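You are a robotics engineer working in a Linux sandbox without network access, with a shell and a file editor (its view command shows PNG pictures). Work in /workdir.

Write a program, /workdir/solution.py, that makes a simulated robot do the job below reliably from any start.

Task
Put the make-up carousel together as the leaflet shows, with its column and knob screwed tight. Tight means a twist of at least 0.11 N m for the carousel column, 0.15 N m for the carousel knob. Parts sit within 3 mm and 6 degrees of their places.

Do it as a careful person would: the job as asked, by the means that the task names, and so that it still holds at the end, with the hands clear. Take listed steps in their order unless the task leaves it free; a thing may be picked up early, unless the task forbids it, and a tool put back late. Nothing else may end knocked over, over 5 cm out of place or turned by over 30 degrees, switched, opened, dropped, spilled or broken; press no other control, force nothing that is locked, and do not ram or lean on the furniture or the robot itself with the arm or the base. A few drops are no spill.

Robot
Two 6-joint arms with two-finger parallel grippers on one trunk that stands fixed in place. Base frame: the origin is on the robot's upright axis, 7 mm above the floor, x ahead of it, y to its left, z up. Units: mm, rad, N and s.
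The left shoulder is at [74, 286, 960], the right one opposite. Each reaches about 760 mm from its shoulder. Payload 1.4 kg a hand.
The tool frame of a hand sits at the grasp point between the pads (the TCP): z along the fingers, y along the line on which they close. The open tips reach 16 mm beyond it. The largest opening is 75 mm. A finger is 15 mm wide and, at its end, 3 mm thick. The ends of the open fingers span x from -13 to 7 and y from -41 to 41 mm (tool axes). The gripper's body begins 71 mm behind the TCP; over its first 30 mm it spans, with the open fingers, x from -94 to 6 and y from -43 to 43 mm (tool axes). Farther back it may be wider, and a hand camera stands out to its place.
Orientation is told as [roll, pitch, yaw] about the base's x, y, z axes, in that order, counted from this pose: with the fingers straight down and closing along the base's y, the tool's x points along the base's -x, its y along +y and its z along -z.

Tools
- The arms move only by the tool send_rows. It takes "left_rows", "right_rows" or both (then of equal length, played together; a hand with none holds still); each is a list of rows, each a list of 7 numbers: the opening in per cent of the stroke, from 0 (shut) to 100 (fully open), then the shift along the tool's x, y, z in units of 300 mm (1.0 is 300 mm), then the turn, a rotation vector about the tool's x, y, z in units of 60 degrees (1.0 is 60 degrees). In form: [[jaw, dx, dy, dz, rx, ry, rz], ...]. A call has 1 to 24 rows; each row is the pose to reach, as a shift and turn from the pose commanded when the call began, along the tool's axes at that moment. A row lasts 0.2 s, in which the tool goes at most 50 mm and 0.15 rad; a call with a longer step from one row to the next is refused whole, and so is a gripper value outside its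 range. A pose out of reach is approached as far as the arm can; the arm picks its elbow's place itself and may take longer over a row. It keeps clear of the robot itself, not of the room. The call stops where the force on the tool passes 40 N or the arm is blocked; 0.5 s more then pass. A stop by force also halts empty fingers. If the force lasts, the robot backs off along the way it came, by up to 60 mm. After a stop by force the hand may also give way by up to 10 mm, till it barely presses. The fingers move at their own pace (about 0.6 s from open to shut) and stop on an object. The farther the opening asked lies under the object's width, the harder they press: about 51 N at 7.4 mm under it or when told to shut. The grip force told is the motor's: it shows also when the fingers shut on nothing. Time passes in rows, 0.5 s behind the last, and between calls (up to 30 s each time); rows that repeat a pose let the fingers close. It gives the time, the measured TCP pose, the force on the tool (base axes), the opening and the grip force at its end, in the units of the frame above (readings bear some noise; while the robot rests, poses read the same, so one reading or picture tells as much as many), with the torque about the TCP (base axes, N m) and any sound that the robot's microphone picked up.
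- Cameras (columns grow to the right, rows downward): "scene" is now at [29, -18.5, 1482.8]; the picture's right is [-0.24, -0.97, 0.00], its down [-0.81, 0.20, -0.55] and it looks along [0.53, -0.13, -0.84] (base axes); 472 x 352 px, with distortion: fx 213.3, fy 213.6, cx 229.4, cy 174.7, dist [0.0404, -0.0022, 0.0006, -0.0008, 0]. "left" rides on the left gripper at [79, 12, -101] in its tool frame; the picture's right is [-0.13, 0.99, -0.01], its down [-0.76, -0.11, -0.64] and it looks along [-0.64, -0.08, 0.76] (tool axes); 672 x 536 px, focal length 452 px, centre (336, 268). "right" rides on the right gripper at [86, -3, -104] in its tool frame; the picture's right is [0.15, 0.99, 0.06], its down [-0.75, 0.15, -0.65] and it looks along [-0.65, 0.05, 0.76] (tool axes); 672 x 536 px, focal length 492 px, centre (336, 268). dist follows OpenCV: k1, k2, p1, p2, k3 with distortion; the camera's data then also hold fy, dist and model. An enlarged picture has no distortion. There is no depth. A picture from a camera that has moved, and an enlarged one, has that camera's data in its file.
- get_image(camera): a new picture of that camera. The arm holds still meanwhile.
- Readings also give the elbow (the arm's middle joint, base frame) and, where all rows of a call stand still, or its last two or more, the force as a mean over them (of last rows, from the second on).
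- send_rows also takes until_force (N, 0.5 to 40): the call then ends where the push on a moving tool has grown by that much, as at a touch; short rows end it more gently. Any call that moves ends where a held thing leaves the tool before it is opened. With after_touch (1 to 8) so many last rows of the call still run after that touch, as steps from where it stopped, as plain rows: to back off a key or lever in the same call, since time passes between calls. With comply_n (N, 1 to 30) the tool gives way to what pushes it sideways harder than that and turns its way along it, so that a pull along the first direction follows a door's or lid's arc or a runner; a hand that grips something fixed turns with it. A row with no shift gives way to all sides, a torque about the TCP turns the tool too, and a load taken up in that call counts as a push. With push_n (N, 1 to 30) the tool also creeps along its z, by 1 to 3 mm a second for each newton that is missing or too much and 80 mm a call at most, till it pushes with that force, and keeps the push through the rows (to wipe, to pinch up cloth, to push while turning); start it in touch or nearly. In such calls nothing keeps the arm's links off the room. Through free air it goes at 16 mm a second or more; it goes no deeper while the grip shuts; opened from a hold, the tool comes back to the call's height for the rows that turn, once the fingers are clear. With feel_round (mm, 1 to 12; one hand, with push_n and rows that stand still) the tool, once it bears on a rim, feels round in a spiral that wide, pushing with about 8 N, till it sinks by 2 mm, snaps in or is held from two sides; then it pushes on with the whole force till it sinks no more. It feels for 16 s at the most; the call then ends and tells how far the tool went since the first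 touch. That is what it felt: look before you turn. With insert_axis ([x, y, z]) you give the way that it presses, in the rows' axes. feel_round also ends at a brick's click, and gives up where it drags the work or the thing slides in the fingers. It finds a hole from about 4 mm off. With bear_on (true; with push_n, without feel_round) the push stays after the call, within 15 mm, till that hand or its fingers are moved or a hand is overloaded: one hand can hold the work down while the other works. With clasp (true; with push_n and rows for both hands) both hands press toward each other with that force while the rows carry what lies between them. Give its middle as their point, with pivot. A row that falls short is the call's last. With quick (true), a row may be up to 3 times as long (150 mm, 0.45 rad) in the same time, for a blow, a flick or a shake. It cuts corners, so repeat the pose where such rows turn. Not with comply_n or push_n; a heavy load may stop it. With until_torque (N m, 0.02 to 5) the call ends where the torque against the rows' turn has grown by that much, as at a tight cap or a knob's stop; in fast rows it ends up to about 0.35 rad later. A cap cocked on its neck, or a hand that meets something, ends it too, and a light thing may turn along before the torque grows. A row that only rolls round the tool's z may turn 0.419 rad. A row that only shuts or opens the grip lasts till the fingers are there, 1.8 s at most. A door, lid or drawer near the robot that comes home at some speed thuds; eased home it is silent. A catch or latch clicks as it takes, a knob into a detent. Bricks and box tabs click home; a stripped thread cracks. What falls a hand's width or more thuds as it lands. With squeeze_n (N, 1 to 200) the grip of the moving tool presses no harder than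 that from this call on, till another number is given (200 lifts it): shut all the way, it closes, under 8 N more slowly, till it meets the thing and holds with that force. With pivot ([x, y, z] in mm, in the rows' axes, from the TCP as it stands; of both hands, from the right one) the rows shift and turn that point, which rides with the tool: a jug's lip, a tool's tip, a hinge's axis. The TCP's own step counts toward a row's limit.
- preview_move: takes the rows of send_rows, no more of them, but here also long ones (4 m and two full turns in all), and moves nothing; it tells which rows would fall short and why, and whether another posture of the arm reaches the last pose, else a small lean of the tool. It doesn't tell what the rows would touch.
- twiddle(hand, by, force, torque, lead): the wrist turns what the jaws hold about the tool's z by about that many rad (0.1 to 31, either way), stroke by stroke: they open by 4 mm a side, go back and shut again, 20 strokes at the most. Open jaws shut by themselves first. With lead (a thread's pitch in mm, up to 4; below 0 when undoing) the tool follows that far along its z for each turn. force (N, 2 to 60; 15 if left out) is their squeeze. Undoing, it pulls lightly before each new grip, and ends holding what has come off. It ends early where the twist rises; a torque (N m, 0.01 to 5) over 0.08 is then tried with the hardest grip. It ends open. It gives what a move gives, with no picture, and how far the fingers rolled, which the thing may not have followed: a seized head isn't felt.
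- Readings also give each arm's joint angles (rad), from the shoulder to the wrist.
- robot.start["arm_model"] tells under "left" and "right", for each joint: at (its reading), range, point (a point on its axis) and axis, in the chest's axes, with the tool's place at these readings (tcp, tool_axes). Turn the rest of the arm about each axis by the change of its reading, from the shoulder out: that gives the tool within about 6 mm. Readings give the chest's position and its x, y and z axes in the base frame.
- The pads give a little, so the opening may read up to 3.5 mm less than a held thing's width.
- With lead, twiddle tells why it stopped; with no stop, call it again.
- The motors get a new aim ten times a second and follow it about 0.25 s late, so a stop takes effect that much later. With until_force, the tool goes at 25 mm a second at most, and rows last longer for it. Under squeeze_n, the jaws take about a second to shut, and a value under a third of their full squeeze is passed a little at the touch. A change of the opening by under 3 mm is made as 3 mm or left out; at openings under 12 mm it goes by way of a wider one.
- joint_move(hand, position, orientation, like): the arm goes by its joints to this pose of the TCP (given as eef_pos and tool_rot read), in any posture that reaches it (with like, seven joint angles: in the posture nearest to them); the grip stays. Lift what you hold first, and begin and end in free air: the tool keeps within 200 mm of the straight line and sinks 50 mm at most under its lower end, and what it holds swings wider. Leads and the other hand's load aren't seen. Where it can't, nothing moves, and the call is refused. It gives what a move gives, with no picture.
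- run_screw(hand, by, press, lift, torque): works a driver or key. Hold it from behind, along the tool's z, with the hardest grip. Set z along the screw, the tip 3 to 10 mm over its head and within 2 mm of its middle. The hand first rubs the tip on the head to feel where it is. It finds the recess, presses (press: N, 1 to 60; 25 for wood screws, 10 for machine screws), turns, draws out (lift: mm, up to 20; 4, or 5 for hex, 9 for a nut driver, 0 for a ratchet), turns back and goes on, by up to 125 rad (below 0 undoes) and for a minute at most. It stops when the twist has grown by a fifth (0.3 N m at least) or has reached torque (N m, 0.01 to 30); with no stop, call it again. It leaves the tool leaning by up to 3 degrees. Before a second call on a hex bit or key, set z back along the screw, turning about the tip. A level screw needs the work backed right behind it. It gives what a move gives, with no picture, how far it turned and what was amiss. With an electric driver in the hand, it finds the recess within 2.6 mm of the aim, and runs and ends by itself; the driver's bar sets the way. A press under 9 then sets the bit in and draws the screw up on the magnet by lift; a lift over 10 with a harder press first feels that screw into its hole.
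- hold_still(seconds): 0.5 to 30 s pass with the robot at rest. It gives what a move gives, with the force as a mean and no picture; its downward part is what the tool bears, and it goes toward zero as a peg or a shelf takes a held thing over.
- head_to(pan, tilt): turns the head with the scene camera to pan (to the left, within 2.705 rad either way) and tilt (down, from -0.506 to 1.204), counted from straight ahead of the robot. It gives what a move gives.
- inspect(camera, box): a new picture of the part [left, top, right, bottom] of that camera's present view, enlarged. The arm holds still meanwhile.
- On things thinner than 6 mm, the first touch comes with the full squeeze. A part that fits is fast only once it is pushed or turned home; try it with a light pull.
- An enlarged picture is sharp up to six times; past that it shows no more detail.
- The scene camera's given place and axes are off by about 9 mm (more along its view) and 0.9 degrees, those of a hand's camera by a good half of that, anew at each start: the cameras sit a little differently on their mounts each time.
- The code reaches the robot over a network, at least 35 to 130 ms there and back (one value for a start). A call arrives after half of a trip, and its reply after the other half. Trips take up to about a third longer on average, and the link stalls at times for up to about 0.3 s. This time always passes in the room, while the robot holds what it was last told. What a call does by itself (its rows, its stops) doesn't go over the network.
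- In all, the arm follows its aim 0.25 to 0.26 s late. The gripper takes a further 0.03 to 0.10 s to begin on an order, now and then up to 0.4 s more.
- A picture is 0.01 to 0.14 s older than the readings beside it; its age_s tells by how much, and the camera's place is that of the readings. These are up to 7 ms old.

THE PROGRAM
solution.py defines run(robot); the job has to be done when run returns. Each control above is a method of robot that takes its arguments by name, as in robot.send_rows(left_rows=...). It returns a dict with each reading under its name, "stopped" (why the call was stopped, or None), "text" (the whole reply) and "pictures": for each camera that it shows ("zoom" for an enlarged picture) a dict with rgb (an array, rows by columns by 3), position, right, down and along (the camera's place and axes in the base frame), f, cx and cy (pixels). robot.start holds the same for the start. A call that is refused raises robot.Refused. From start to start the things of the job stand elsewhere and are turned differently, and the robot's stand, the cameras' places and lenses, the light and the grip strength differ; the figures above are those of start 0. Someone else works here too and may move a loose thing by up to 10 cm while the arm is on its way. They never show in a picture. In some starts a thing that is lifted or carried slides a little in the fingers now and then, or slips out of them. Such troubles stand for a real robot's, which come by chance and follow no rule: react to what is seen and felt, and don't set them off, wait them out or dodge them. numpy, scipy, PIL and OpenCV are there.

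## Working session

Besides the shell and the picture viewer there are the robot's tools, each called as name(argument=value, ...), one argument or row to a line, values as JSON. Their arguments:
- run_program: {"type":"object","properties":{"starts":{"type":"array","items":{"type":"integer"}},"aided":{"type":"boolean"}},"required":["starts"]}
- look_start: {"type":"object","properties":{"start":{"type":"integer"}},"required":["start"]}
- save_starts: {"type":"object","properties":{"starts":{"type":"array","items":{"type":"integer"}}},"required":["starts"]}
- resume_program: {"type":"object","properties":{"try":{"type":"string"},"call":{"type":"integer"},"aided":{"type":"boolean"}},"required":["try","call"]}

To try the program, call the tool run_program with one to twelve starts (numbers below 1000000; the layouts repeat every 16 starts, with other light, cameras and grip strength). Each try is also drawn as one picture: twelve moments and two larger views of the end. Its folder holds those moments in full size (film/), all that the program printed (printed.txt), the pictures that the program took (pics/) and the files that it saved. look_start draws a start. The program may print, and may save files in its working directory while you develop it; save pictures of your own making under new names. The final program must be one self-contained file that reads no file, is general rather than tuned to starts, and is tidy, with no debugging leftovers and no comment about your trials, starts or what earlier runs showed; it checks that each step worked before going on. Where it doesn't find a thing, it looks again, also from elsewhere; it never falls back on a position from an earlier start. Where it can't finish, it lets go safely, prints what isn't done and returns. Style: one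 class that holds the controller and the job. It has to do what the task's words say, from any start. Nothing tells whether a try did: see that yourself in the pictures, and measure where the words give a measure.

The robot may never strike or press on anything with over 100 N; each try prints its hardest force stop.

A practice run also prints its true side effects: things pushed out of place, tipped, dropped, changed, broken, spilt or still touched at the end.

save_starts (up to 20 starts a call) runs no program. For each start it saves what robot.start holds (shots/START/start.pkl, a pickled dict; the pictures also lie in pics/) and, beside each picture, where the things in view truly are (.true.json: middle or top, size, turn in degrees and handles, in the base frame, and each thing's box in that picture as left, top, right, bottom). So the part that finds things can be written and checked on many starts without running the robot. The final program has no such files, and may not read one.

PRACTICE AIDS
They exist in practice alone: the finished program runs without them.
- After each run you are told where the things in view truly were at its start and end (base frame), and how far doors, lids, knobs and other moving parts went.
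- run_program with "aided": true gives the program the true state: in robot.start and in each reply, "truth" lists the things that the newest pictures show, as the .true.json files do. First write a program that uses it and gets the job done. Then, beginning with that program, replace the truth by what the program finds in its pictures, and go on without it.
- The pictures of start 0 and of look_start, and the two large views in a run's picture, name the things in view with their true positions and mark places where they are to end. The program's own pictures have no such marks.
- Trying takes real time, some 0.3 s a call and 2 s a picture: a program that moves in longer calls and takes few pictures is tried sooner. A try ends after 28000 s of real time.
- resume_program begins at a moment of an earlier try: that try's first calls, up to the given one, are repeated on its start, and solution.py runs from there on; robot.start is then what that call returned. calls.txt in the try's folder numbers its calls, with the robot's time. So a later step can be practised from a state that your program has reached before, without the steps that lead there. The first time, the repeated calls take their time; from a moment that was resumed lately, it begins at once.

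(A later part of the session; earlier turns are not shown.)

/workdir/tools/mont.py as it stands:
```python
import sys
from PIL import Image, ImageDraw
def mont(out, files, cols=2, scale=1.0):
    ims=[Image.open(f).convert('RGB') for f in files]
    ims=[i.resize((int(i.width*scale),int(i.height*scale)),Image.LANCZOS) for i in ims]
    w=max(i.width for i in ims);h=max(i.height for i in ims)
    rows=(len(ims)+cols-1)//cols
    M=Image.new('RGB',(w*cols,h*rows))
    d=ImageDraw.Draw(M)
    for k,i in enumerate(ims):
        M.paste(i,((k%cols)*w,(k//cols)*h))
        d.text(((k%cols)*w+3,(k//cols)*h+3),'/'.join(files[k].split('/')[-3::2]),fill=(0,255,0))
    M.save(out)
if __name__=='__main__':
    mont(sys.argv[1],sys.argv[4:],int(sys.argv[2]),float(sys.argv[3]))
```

```bash
cd /workdir
cat > tools/xlib.py <<'E'
"""experiment helpers"""
import numpy as np, pickle
from scipy.spatial.transform import Rotation as Rot
np.set_printoptions(precision=2,suppress=True,linewidth=160)
D=np.diag([-1.,1,-1])
def rx(a): return Rot.from_rotvec([a,0,0]).as_matrix()
def ry(a): return Rot.from_rotvec([0,a,0]).as_matrix()
def rz(a): return Rot.from_rotvec([0,0,a]).as_matrix()
def ori(yaw,tilt=0,roll=0,spin=0):
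    "degrees; tilt>0: fingers point away along heading"
    y,t,r,s=np.radians([yaw,tilt,roll,spin])
    return rz(y)@ry(-t)@rx(r)@rz(s)@D
BASE={'left':np.array([60,300,960.]),'right':np.array([60,-300,960.])}
def ik(h,p,R):
    W=p-R@np.array([44,0,166.6])-BASE[h]
    a=np.arctan2(W[1],W[0]); 
    Rl=rz(-a)@R; z=Rl[:,2]
    side=np.arcsin(z[1]); pitch=np.arctan2(z[0],-z[2])
    r=np.hypot(W[0],W[1])-20-74*np.sin(pitch); hh=W[2]+74*np.cos(pitch)
    d=np.hypot(r,hh)
    c=(264**2+252.3**2-d*d)/(2*264*252.3)
    if abs(c)>1: return None
    el=np.arccos(c)
    up=np.arctan2(hh,r)+np.arccos((264**2+d*d-252.3**2)/(2*264*d))
    fore=up-(np.pi-el)
    R5=ry(-pitch)@rx(side)@D
    M=R5.T@Rl; roll=np.arctan2(M[1,0],M[0,0])
    return np.array([a,np.pi/2-up,np.pi-el+0.2402,fore+np.pi/2-pitch-0.2402,side,roll])
LO=np.array([-2.5,-1.53,0.45,-1.53,-1.53,-2.05]);HI=np.array([2.5,2.05,3.05,1.53,1.53,2.05])
def ok(h,p,R,m=0.05):
    q=ik(h,np.array(p,float),R)
    return q is not None and np.all(q>LO+m) and np.all(q<HI-m)
class X:
    def __init__(s,robot):
        s.robot=robot; s.r=robot.start; s.f=open('log.txt','w'); s.rec=[]
        s.cmd={h:s.pose(h) for h in BASE}; s.jaw={h:100 for h in BASE}; s.n=0
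    def log(s,*a): print(*a,file=s.f,flush=True)
    def pose(s,h): return np.array(s.r[h+'_eef_pos']), Rot.from_euler('xyz',s.r[h+'_tool_rot']).as_matrix()@D
    def go(s,h,p=None,R=None,jaw=None,step=35,extra=0,**kw):
        cp,cR=s.cmd[h]
        p=cp if p is None else np.array(p,float); R=cR if R is None else R
        if jaw is not None: s.jaw[h]=jaw
        d=cR.T@(p-cp); w=Rot.from_matrix(cR.T@R).as_rotvec()
        n=int(max(np.linalg.norm(d)/step,np.linalg.norm(w)/.13))+1
        if n+extra>24:
            s.go(h,(cp+p)/2,cR@Rot.from_rotvec(w/2).as_matrix(),step=step,**kw)
            if s.r['stopped']: return s.r
            return s.go(h,p,R,step=step,extra=extra,**kw)
        rows=[[s.jaw[h],*(d*min(k/n,1)/300),*(w*min(k/n,1)/(np.pi/3))] for k in range(1,n+1+extra)]
        s.r=s.robot.send_rows(**{h+'_rows':[[float(x) for x in q] for q in rows]},**kw)
        s.cmd[h]=(p,R)
        if s.r['stopped']:
            s.log('STOP',s.r['stopped']); s.cmd[h]=s.pose(h)
        return s.r
    def jm(s,h,p,R):
        s.r=s.robot.joint_move(hand=h,position=[float(x) for x in p],orientation=[float(x) for x in Rot.from_matrix(R@D).as_euler('xyz')])
        s.cmd[h]=(np.array(p,float),R)
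    def park(s):
        for h,g in(('left',1),('right',-1)):
            s.go(h,[170,g*560,1000],ori(g*65))
    def keep(s,r,name,tag):
        p=r['pictures'][name]; 
        s.rec.append(dict(tag=tag,pic=p,read={k:v for k,v in s.r.items() if k not in('pictures','text')},truth=r.get('truth')))
        return p
    def pic(s,cam,tag=''):
        p=s.keep(s.robot.get_image(camera=cam),cam,(cam,tag))
        if cam=='scene': s.scene=p
        return p
    def zoom(s,P,f=1300,tag=''):
        c=s.scene; d=np.array(P)-c['position']; z=d@c['along']; x=d@c['right']/z; y=d@c['down']/z
        k=c.get('dist',[0,0]); r2=x*x+y*y; g=1+k[0]*r2+k[1]*r2*r2
        u=c['cx']+c['f']*x*g; v=c['cy']+c['f']*y*g; a=236*c['f']/f; b=176*c['f']/f
        return s.keep(s.robot.inspect(camera='scene',box=[float(max(u-a,0)),float(max(v-b,0)),float(min(u+a,472)),float(min(v+b,352))]),'zoom',('zoom',tag))
    def save(s):
        pickle.dump(dict(rec=s.rec,arm=s.robot.start.get('arm_model')),open('rec.pkl','wb'))
E
cat > solution.py <<'E'
import sys; sys.path.insert(0,'/workdir/tools')
from xlib import *
def run(robot):
    x=X(robot)
    for h in BASE: x.log(ik(h,*x.pose(h)),x.r[h+'_joint angles'])
    x.park()
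    x.r=robot.head_to(pan=0,tilt=0.97)
    x.pic('scene'); T=x.rec[-1]['truth']
    for t in T:
        if 'size' in t and 'divider'!=t['name'][-7:] and any(k in t['name'] for k in('carousel','ring','cup','holder')): x.zoom(t['centre'],1500 if max(t['size'])>130 else 2500,t['name'])
    rng=np.random.default_rng(0)
    big=[t for t in T if t['name'] in('carousel foot','lower carousel tier','upper carousel tier')]
    for h in BASE:
        n=0
        while n<36:
            t=big[rng.integers(3)]
            c=np.array(t['centre'])+[*rng.normal(0,15,2),0]
            head=np.degrees(np.arctan2(c[1]-BASE[h][1],c[0]-60))
            R=ori(head+rng.uniform(-40,40),rng.uniform(-10,65),rng.uniform(-25,25),rng.uniform(-90,90)*(rng.random()<.5))
            cam=c-R@np.array([-.35,0,.94])*rng.uniform(230,380)
            p=cam-R@np.array([82,0,-102])
            if p[2]<850 or not ok(h,p,R,.12) or p[0]>640 or p[0]<250: continue
            x.go(h,p,R,extra=1); n+=1
            x.log(h,p,x.pose(h)[0],ik(h,*x.pose(h)),x.r[h+'_joint angles'])
            x.pic(h,t['name'])
            if n%2==0: x.zoom(p-R[:,2]*30,1300,'hand '+h)
        x.go(h,x.cmd[h][0]*[1,1,0]+[-60,0,960])
        x.park()
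    x.save()
E
```

```text
(no output)
```

run_program(
  starts=[0,5],
  aided=true,
)

```text
start 0: the program ran to its end; ended at 228 s after 199 calls; force stops 0; side effects: none; picture: runs/004_start0/film.png
truly, at the start (base frame, mm): carousel foot middle [601.0, -100.0, 759.0], turned -175.0 degrees; ball ring middle [451.0, -197.0, 739.0], turned 116.0 degrees; lower carousel tier middle [639.0, 126.0, 759.0], turned 135.0 degrees; carousel divider middle [396.0, -267.0, 769.0], turned 165.0 degrees; carousel divider middle [401.0, -326.0, 769.0], turned 161.0 degrees; carousel divider middle [392.0, -351.0, 769.0], turned 167.0 degrees; carousel divider middle [390.0, -373.0, 769.0], turned 159.0 degrees; carousel divider middle [375.0, -421.0, 769.0], turned 167.0 degrees; carousel divider middle [368.0, -445.0, 769.0], turned 158.0 degrees; upper carousel tier middle [632.0, -409.0, 744.0], turned -130.0 degrees; brush cup middle [476.0, -48.0, 765.0], turned -19.0 degrees; brush cup middle [422.0, 77.0, 765.0], turned -4.0 degrees; brush cup middle [440.0, 255.0, 765.0], turned -122.0 degrees; carousel column middle [598.0, -259.0, 749.0], turned -162.0 degrees; carousel knob middle [423.0, 18.0, 748.0], turned 19.0 degrees; divider holder middle [388.0, -368.0, 745.0], turned -103.0 degrees
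truly, at the end (base frame, mm): carousel foot middle [601.0, -100.0, 759.0], turned -175.0 degrees; ball ring middle [451.0, -197.0, 739.0], turned 116.0 degrees; lower carousel tier middle [639.0, 126.0, 759.0], turned 135.0 degrees; carousel divider middle [396.0, -267.0, 769.0], turned 165.0 degrees; carousel divider middle [401.0, -326.0, 769.0], turned 161.0 degrees; carousel divider middle [392.0, -351.0, 769.0], turned 167.0 degrees; carousel divider middle [390.0, -373.0, 769.0], turned 159.0 degrees; carousel divider middle [375.0, -421.0, 769.0], turned 167.0 degrees; carousel divider middle [368.0, -445.0, 769.0], turned 158.0 degrees; upper carousel tier middle [632.0, -409.0, 744.0], turned -130.0 degrees; brush cup middle [476.0, -48.0, 765.0], turned -19.0 degrees; brush cup middle [422.0, 77.0, 765.0], turned -4.0 degrees; brush cup middle [440.0, 255.0, 765.0], turned -122.0 degrees; carousel column middle [598.0, -259.0, 749.0], turned -162.0 degrees; carousel knob middle [423.0, 18.0, 748.0], turned 19.0 degrees; pink gift box right front ear middle [362.0, -744.0, 735.0], turned to -0.0 degrees (shut 90.0, open 0.0)
truly, parts that move: pink gift box right front ear turns from 90 (shut) to 0 (open) degrees: -0 at the start, -0 to -0 on the way, -0 at the end

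start 5: the program ran to its end; ended at 222 s after 199 calls; force stops 0; side effects: none; picture: runs/004_start5/film.png
truly, at the start (base frame, mm): carousel foot middle [524.0, 145.0, 764.0], turned -95.0 degrees; ball ring middle [410.0, 78.0, 745.0], turned -147.0 degrees; lower carousel tier middle [571.0, 388.0, 764.0], turned 5.0 degrees; carousel divider middle [444.0, -117.0, 773.0], turned 9.0 degrees; carousel divider middle [437.0, -163.0, 773.0], turned 178.0 degrees; carousel divider middle [455.0, -184.0, 773.0], turned -171.0 degrees; carousel divider middle [437.0, -206.0, 773.0], turned -178.0 degrees; carousel divider middle [465.0, -252.0, 773.0], turned -171.0 degrees; carousel divider middle [446.0, -271.0, 773.0], turned -172.0 degrees; upper carousel tier middle [644.0, -82.0, 750.0], turned 176.0 degrees; brush cup middle [695.0, 95.0, 770.0], turned 24.0 degrees; brush cup middle [371.0, 197.0, 770.0], turned -68.0 degrees; brush cup middle [416.0, 265.0, 770.0], turned -59.0 degrees; carousel column middle [682.0, 214.0, 755.0], turned 141.0 degrees; carousel knob middle [516.0, -42.0, 754.0], turned 7.0 degrees; bamboo tray middle [242.0, 814.0, 757.0], turned -35.0 degrees
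truly, at the end (base frame, mm): carousel foot middle [524.0, 145.0, 764.0], turned -95.0 degrees; ball ring middle [410.0, 78.0, 745.0], turned -147.0 degrees; lower carousel tier middle [571.0, 388.0, 764.0], turned 5.0 degrees; carousel divider middle [444.0, -117.0, 773.0], turned 9.0 degrees; carousel divider middle [437.0, -163.0, 773.0], turned 178.0 degrees; carousel divider middle [455.0, -184.0, 773.0], turned -171.0 degrees; carousel divider middle [437.0, -206.0, 773.0], turned -178.0 degrees; carousel divider middle [465.0, -252.0, 773.0], turned -171.0 degrees; carousel divider middle [446.0, -271.0, 773.0], turned -172.0 degrees; upper carousel tier middle [644.0, -82.0, 750.0], turned 176.0 degrees; brush cup middle [695.0, 95.0, 770.0], turned 24.0 degrees; brush cup middle [373.0, 187.0, 770.0], turned -68.0 degrees; brush cup middle [416.0, 265.0, 770.0], turned -59.0 degrees; carousel column middle [682.0, 214.0, 755.0], turned 141.0 degrees; carousel knob middle [516.0, -42.0, 754.0], turned 7.0 degrees; bamboo tray middle [242.0, 814.0, 757.0], turned -35.0 degrees
```

```bash
cd /workdir; ls runs; head -8 $(ls -d runs/* | tail -1)/log.txt; grep STOP runs/*/log.txt; df -h /workdir
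```

```text
002_start0
003_start0
004_start0
004_start5
[0.67 0.42 1.41 1.31 0.01 0.66] [-0.665, 0.419, 0.0, 1.408, 1.306, 1.581, -0.663]
[-0.53  0.08  1.75  1.3  -0.01 -0.53] [-0.534, 0.079, 0.0, 1.754, 1.299, 1.583, -0.531]
left [420.76 289.19 910.22] [418.8 289.7 910. ] [-0.24  0.13  2.06  0.48  0.52 -0.23] [0.237, 0.129, 0.0, 2.063, 0.478, 2.094, 0.229]
left [430.67 276.01 947.65] [429.2 276.4 948.2] [ 0.14  0.38  1.54  1.08 -0.59  0.54] [-0.138, 0.384, 0.0, 1.543, 1.079, 0.977, -0.541]
left [412.08 364.25 867.35] [412.5 362.9 865.4] [ 0.21  0.    2.5  -0.17 -0.09  0.08] [-0.209, 0.002, 0.0, 2.501, -0.169, 1.482, -0.08]
left [313.15 181.67 905.86] [314.3 180.1 906.9] [-0.27 -0.54  2.79  0.05 -0.05 -1.06] [0.271, -0.541, 0.0, 2.786, 0.051, 1.515, 1.063]
left [554.04  63.36 902.04] [553.3  64.7 902.9] [-0.23  0.88  1.09  0.66 -0.66 -0.5 ] [0.225, 0.878, 0.0, 1.089, 0.658, 0.909, 0.503]
left [504.74 361.93 879.39] [506.1 361.4 877.2] [ 0.12  0.4   1.83  0.36  0.19 -0.6 ] [-0.122, 0.396, 0.0, 1.831, 0.356, 1.759, 0.602]
Filesystem      Size  Used Avail Use% Mounted on
/dev/vda        252G  1.7G   80G   3% /
```

```bash
cd /workdir; python3 tools/mont.py tmp/a.png 4 1.0 $(ls runs/004_start0/pics/*.png | sed -n 4,15p) $(ls runs/004_start5/pics/*.png | sed -n '7p;12,14p'); python3 tools/mont.py tmp/b.png 6 0.48 $(ls runs/004_start0/pics/*left.png | sed -n 2,37p)
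```

```text
(no output)
```

View /workdir/tmp/a.png

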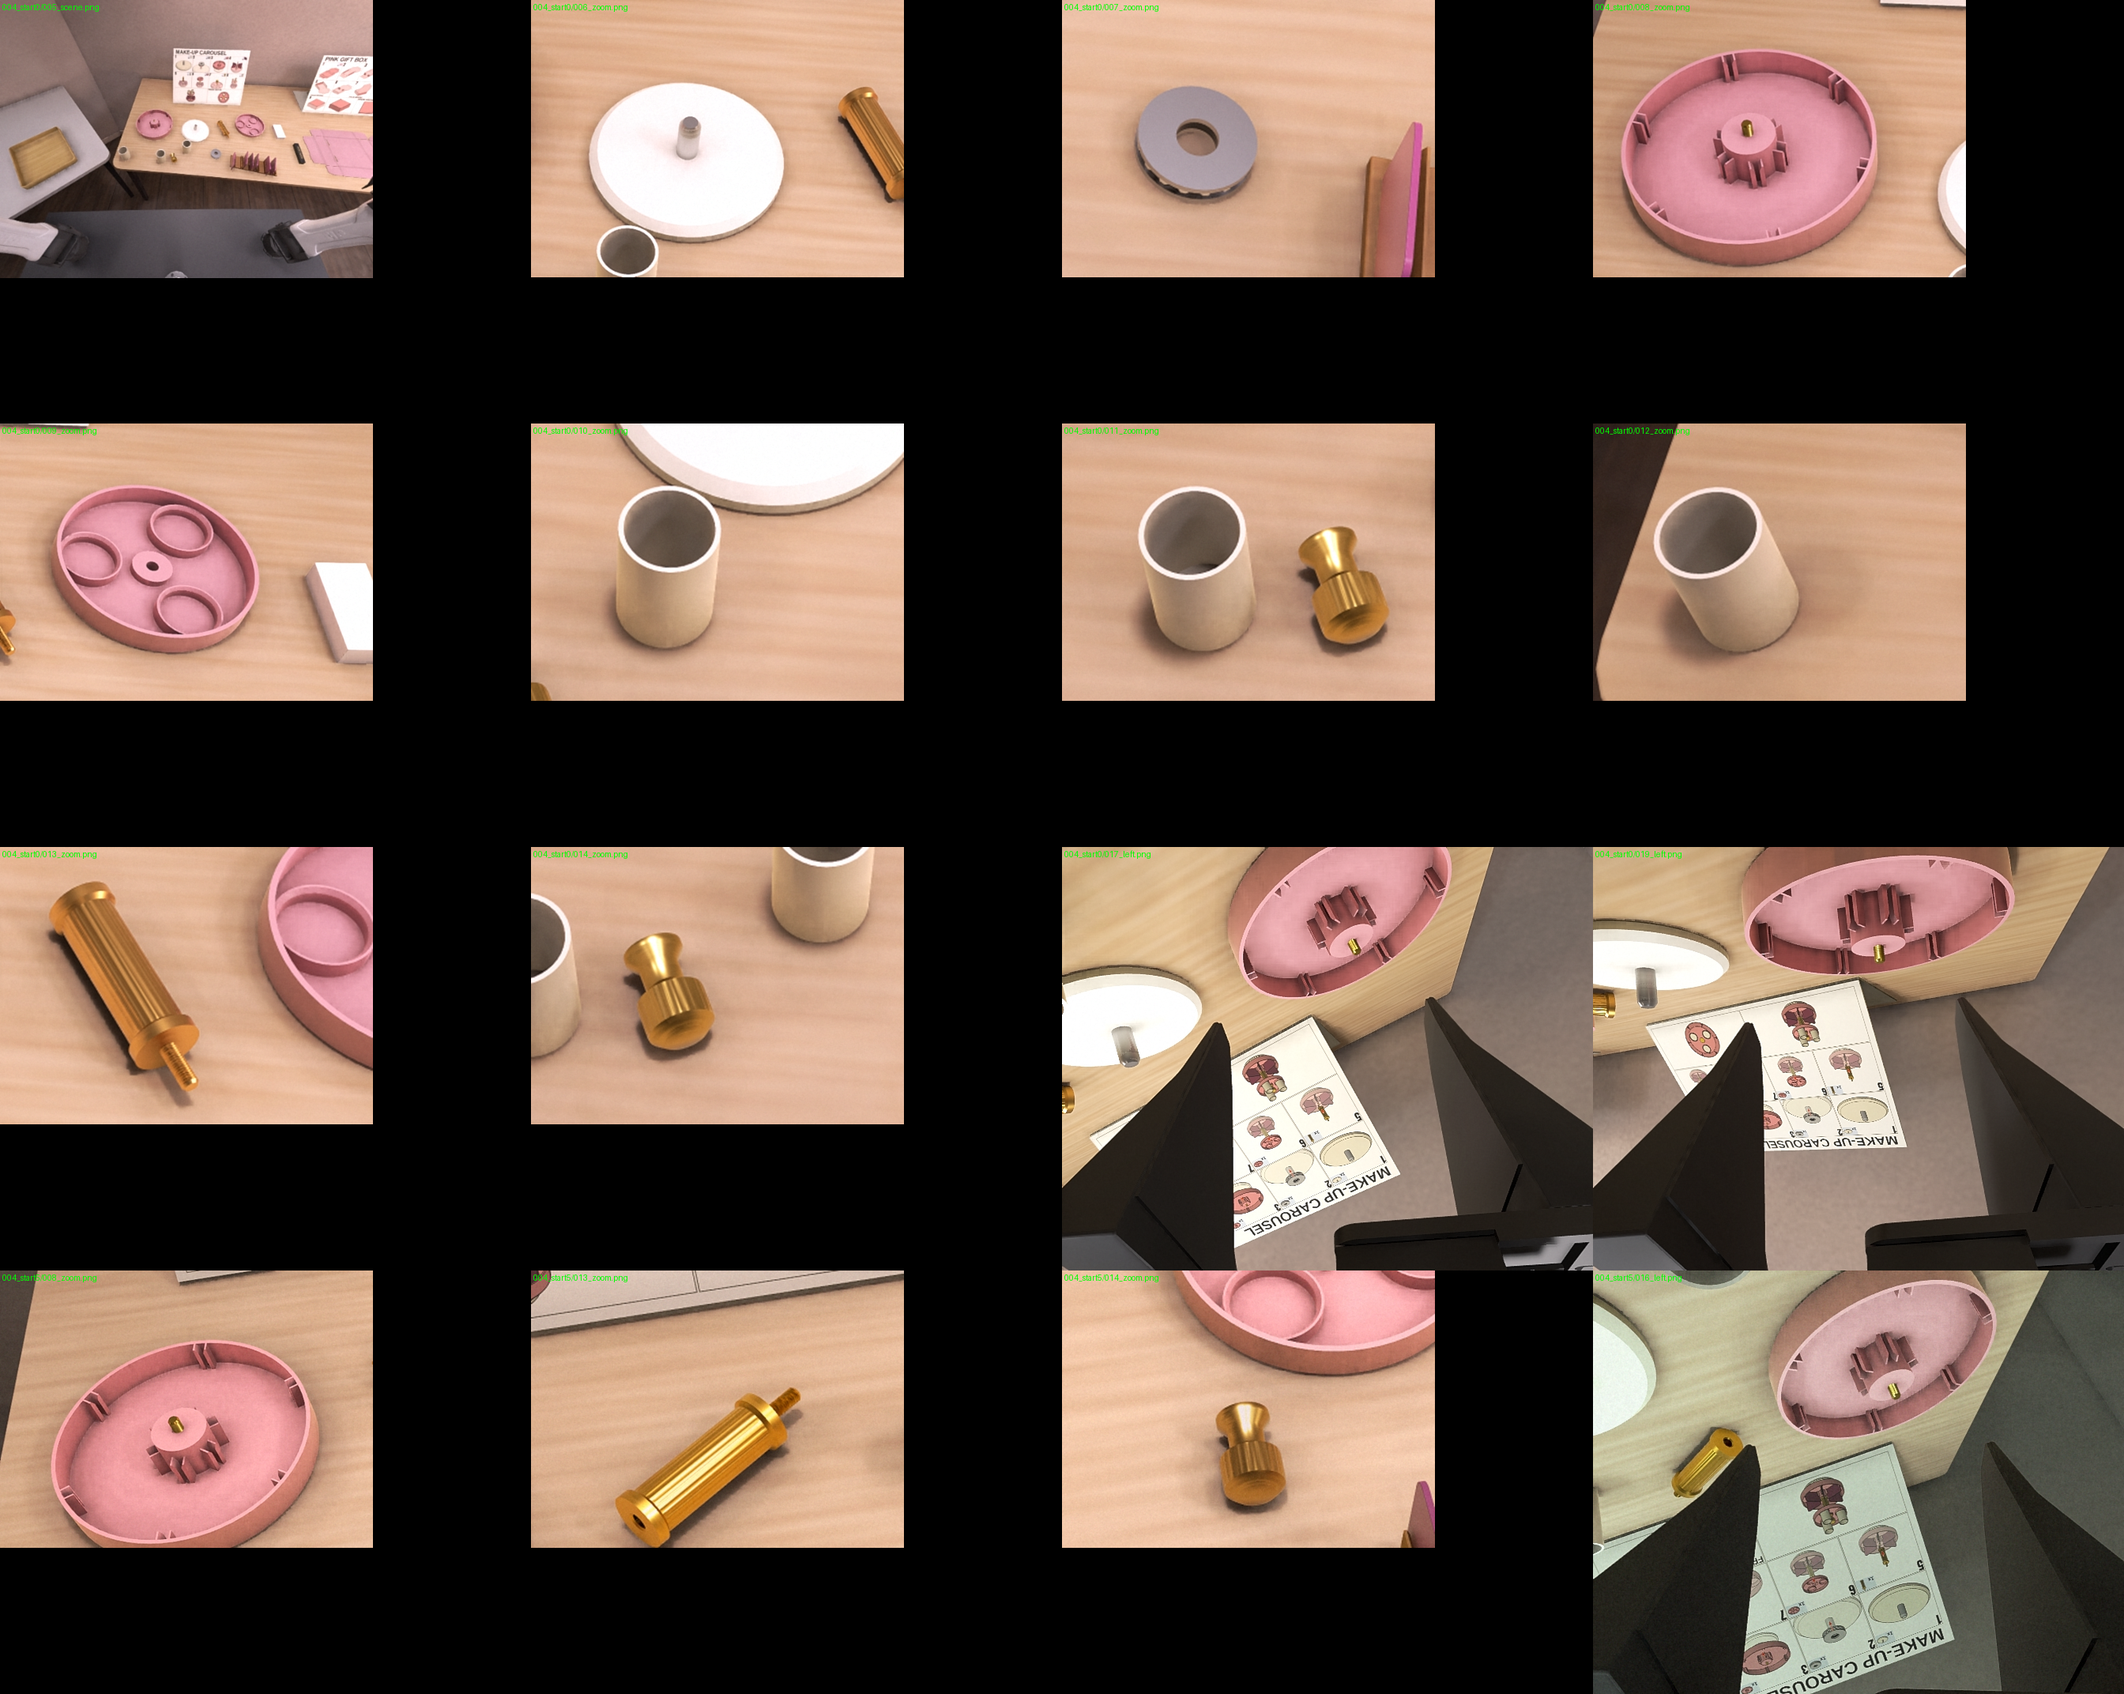

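View /workdir/tmp/b.png

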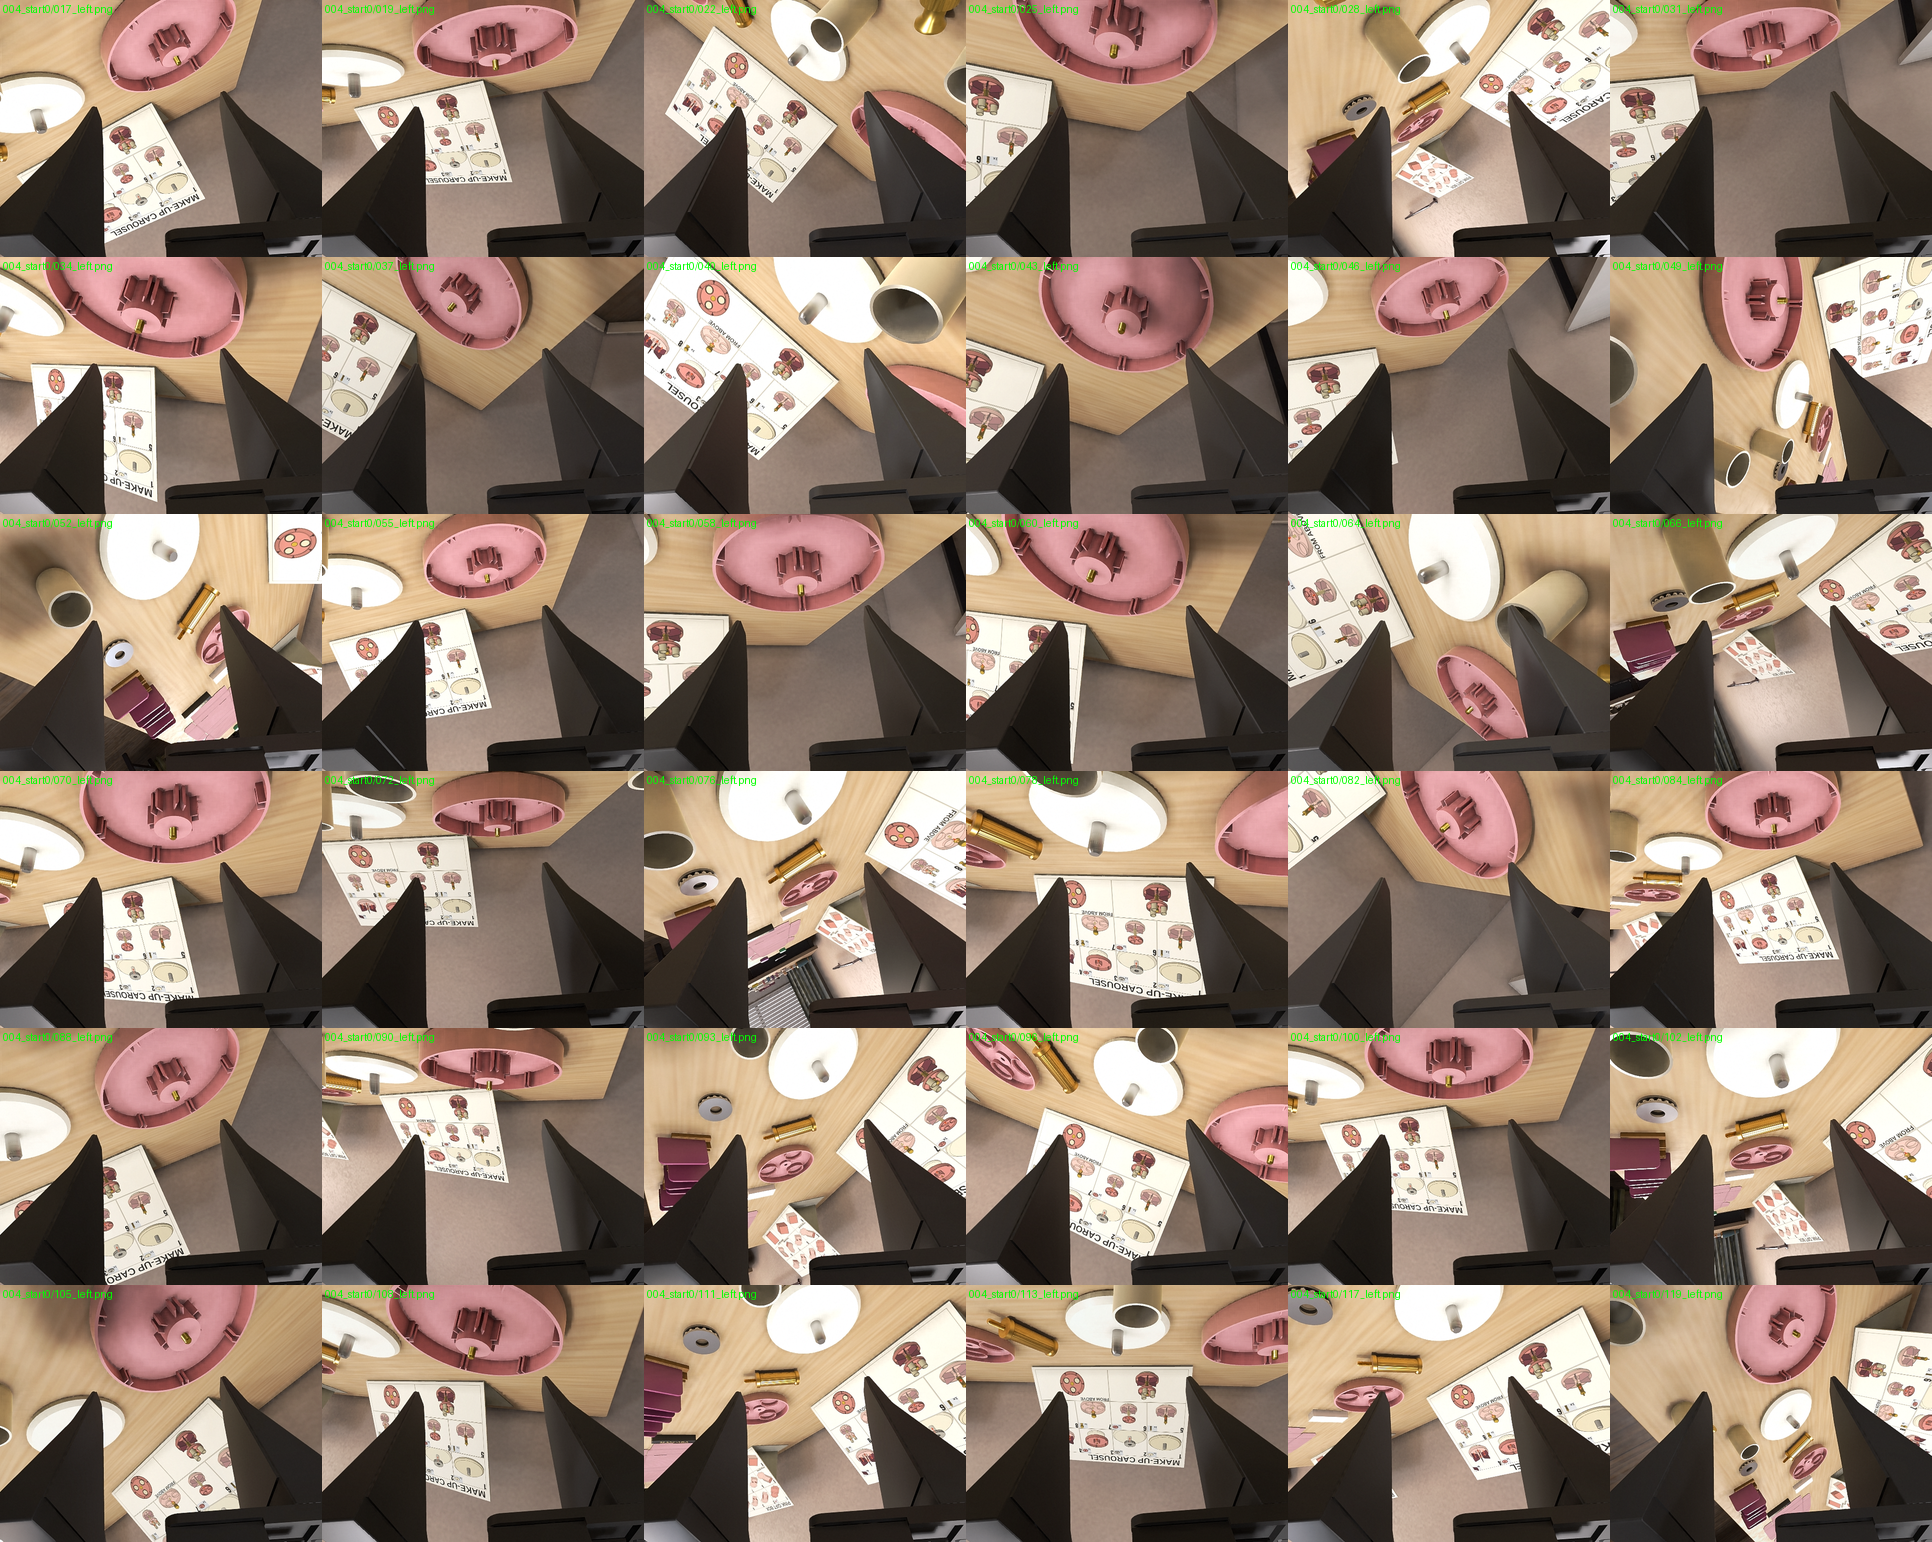

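```bash
cd /workdir
cat > tools/vis.py <<'E'
import numpy as np, cv2, pickle
from scipy.spatial.transform import Rotation as Rot
from scipy import ndimage as ndi
np.set_printoptions(precision=2,suppress=True,linewidth=170)
class V:
    def __init__(s,p):
        s.rgb=np.asarray(p['rgb']); s.f=p['f']; s.c=np.array([p['cx'],p['cy']])-.5
        s.R=Rot.from_matrix(np.c_[p['right'],p['down'],p['along']]).as_matrix(); s.t=np.array(p['position'],float)
        s.R0,s.t0=s.R.copy(),s.t.copy()
    @property
    def im(s): return cv2.GaussianBlur(s.rgb.astype(np.float32),(0,0),.7)
    def proj(s,X):
        d=(X-s.t)@s.R; return d[...,:2]/np.maximum(d[...,2:],1)*s.f+s.c
    def ray(s,px):
        px=np.asarray(px,float); d=np.concatenate([(px-s.c)/s.f,np.ones(px.shape[:-1]+(1,))],-1)@s.R.T
        return d/np.linalg.norm(d,axis=-1,keepdims=True)
    def onz(s,px,z):
        d=s.ray(px); return s.t+d*((z-s.t[2])/d[...,2:])
    def grad(s,X,n):
        d=(X-s.t)@s.R
        g=np.c_[n,-(n*d[:,:2]).sum(1)/d[:,2]]*(s.f/d[:,2:])
        return g@s.R.T
    def normals(s,X,T):
        p=s.proj(X); t=s.proj(X+T*.1)-p; t/=np.linalg.norm(t,axis=1,keepdims=True)+1e-12
        return p,np.c_[t[:,1],-t[:,0]]
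    def inside(s,p,m=3):
        return (p[:,0]>m)&(p[:,1]>m)&(p[:,0]<s.rgb.shape[1]-1-m)&(p[:,1]<s.rgb.shape[0]-1-m)
def samp(im,p):
    p=p.astype(np.float32); return cv2.remap(im,p[...,0],p[...,1],cv2.INTER_LINEAR,borderMode=cv2.BORDER_REPLICATE)
def edges(im,p,n,rng,thr=3):
    o=np.arange(-rng-1,rng+1.01,.5)
    v=samp(im,p[:,None]+n[:,None]*o[None,:,None])
    g=np.linalg.norm(v[:,2:]-v[:,:-2],axis=2); o=o[1:-1]
    pk=(g[:,1:-1]>=g[:,:-2])&(g[:,1:-1]>g[:,2:])&(g[:,1:-1]>thr)
    sc=pk*np.sqrt(g[:,1:-1])*np.exp(-.5*(o[1:-1]/(rng*.6))**2)
    k=sc.argmax(1)+1; i=np.arange(len(p))
    a,b,c=g[i,k-1],g[i,k],g[i,k+1]
    return o[k]+.5*.5*(a-c)/(a-2*b+c-1e-6), b*(sc.max(1)>0)
def circle(r,z,n=90):
    a=np.arange(n)*2*np.pi/n
    return np.c_[r*np.cos(a),r*np.sin(a),np.full(n,z)],np.c_[-np.sin(a),np.cos(a),0*a]
def shift_search(im,p,n,rng,step=2):
    g=cv2.GaussianBlur(im,(0,0),1.2); gx=cv2.Sobel(g,-1,1,0)/8; gy=cv2.Sobel(g,-1,0,1)/8
    mag=np.sqrt((gx**2+gy**2).sum(2))
    maps=[]
    for k in range(12):
        a=k*np.pi/12; m=np.linalg.norm(gx*np.cos(a)+gy*np.sin(a),axis=2)
        maps.append(np.pad(cv2.GaussianBlur(((m/(mag+1e-3))**8*mag/(mag+6)).astype(np.float32),(0,0),1.5),rng))
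    def f(p,n):
        b=np.round(np.arctan2(n[:,1],n[:,0])/np.pi*12).astype(int)%12
        S=0
        for (x,y),k in zip(np.round(p).astype(int),b): S=S+maps[k][y:y+2*rng+1:step,x:x+2*rng+1:step]
        j=np.unravel_index(S.argmax(),S.shape)
        return S.max()/len(p),np.array(j[::-1])*step-rng
    return f
def draw(v,pts,sc=2,col=(0,255,0),img=None):
    if img is None: img=cv2.resize(v.rgb,None,fx=sc,fy=sc,interpolation=cv2.INTER_CUBIC)
    for q in pts:
        if abs(q).max()<1e4: cv2.circle(img,tuple(np.round((q+.5)*sc*8-4).astype(int)),8,col,-1,cv2.LINE_AA,3)
    return img
def save(name,ims,cols=2):
    h=max(i.shape[0] for i in ims);w=max(i.shape[1] for i in ims)
    M=np.zeros((h*((len(ims)+cols-1)//cols),w*cols,3),np.uint8)
    for k,i in enumerate(ims): M[k//cols*h:k//cols*h+i.shape[0],k%cols*w:k%cols*w+i.shape[1]]=i
    cv2.imwrite(name,M[...,::-1])
E
cat > tools/geo1.py <<'E'
import sys; sys.path.insert(0,'/workdir/tools')
from vis import *
D=pickle.load(open('runs/004_start0/rec.pkl','rb'))['rec']
T={t['name']:t for t in D[0]['truth']}
s=1.027
G={'carousel foot':[(75,0),(75,8),(68,13),(8,13),(8,46),(5.5,50)],
'lower carousel tier':[(98,30),(95,30),(98,0),(95,4),(21,38),(4,38),(3,50)],
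'upper carousel tier':[(77,21),(74,21),(77,0),(74,4),(15,10),(4.6,10)],
'ball ring':[(25,12),(9,12),(25,0),(25,9),(25,3)]}
ims=[]
for r in D:
    if r['tag'][0]=='zoom' and r['tag'][1] in G:
        v=V(r['pic']); t=T[r['tag'][1]]; o=np.array([*t['centre'][:2],733.3])
        C=[circle(a*s,b*s,60) for a,b in G[t['name']]]
        X=np.vstack([c[0] for c in C])+o; Tn=np.vstack([c[1] for c in C])
        p,n=v.normals(X,Tn); k=v.inside(p)
        sc,d=shift_search(v.im,p,n,90,1)(p[k],n[k]); print(sc,d)
        im=draw(v,p+d,3); c=((p+d).mean(0)*3).astype(int)
        ims.append(np.pad(im,((500,500),(500,500),(0,0)))[c[1]+90:c[1]+910,c[0]:c[0]+1000])
save('tmp/a.png',ims)
E
python3 tools/geo1.py
```

```text
0.46853054 [-38   6]
0.4609519 [-68   7]
0.47379497 [-36   8]
0.5709614 [-44   5]
```

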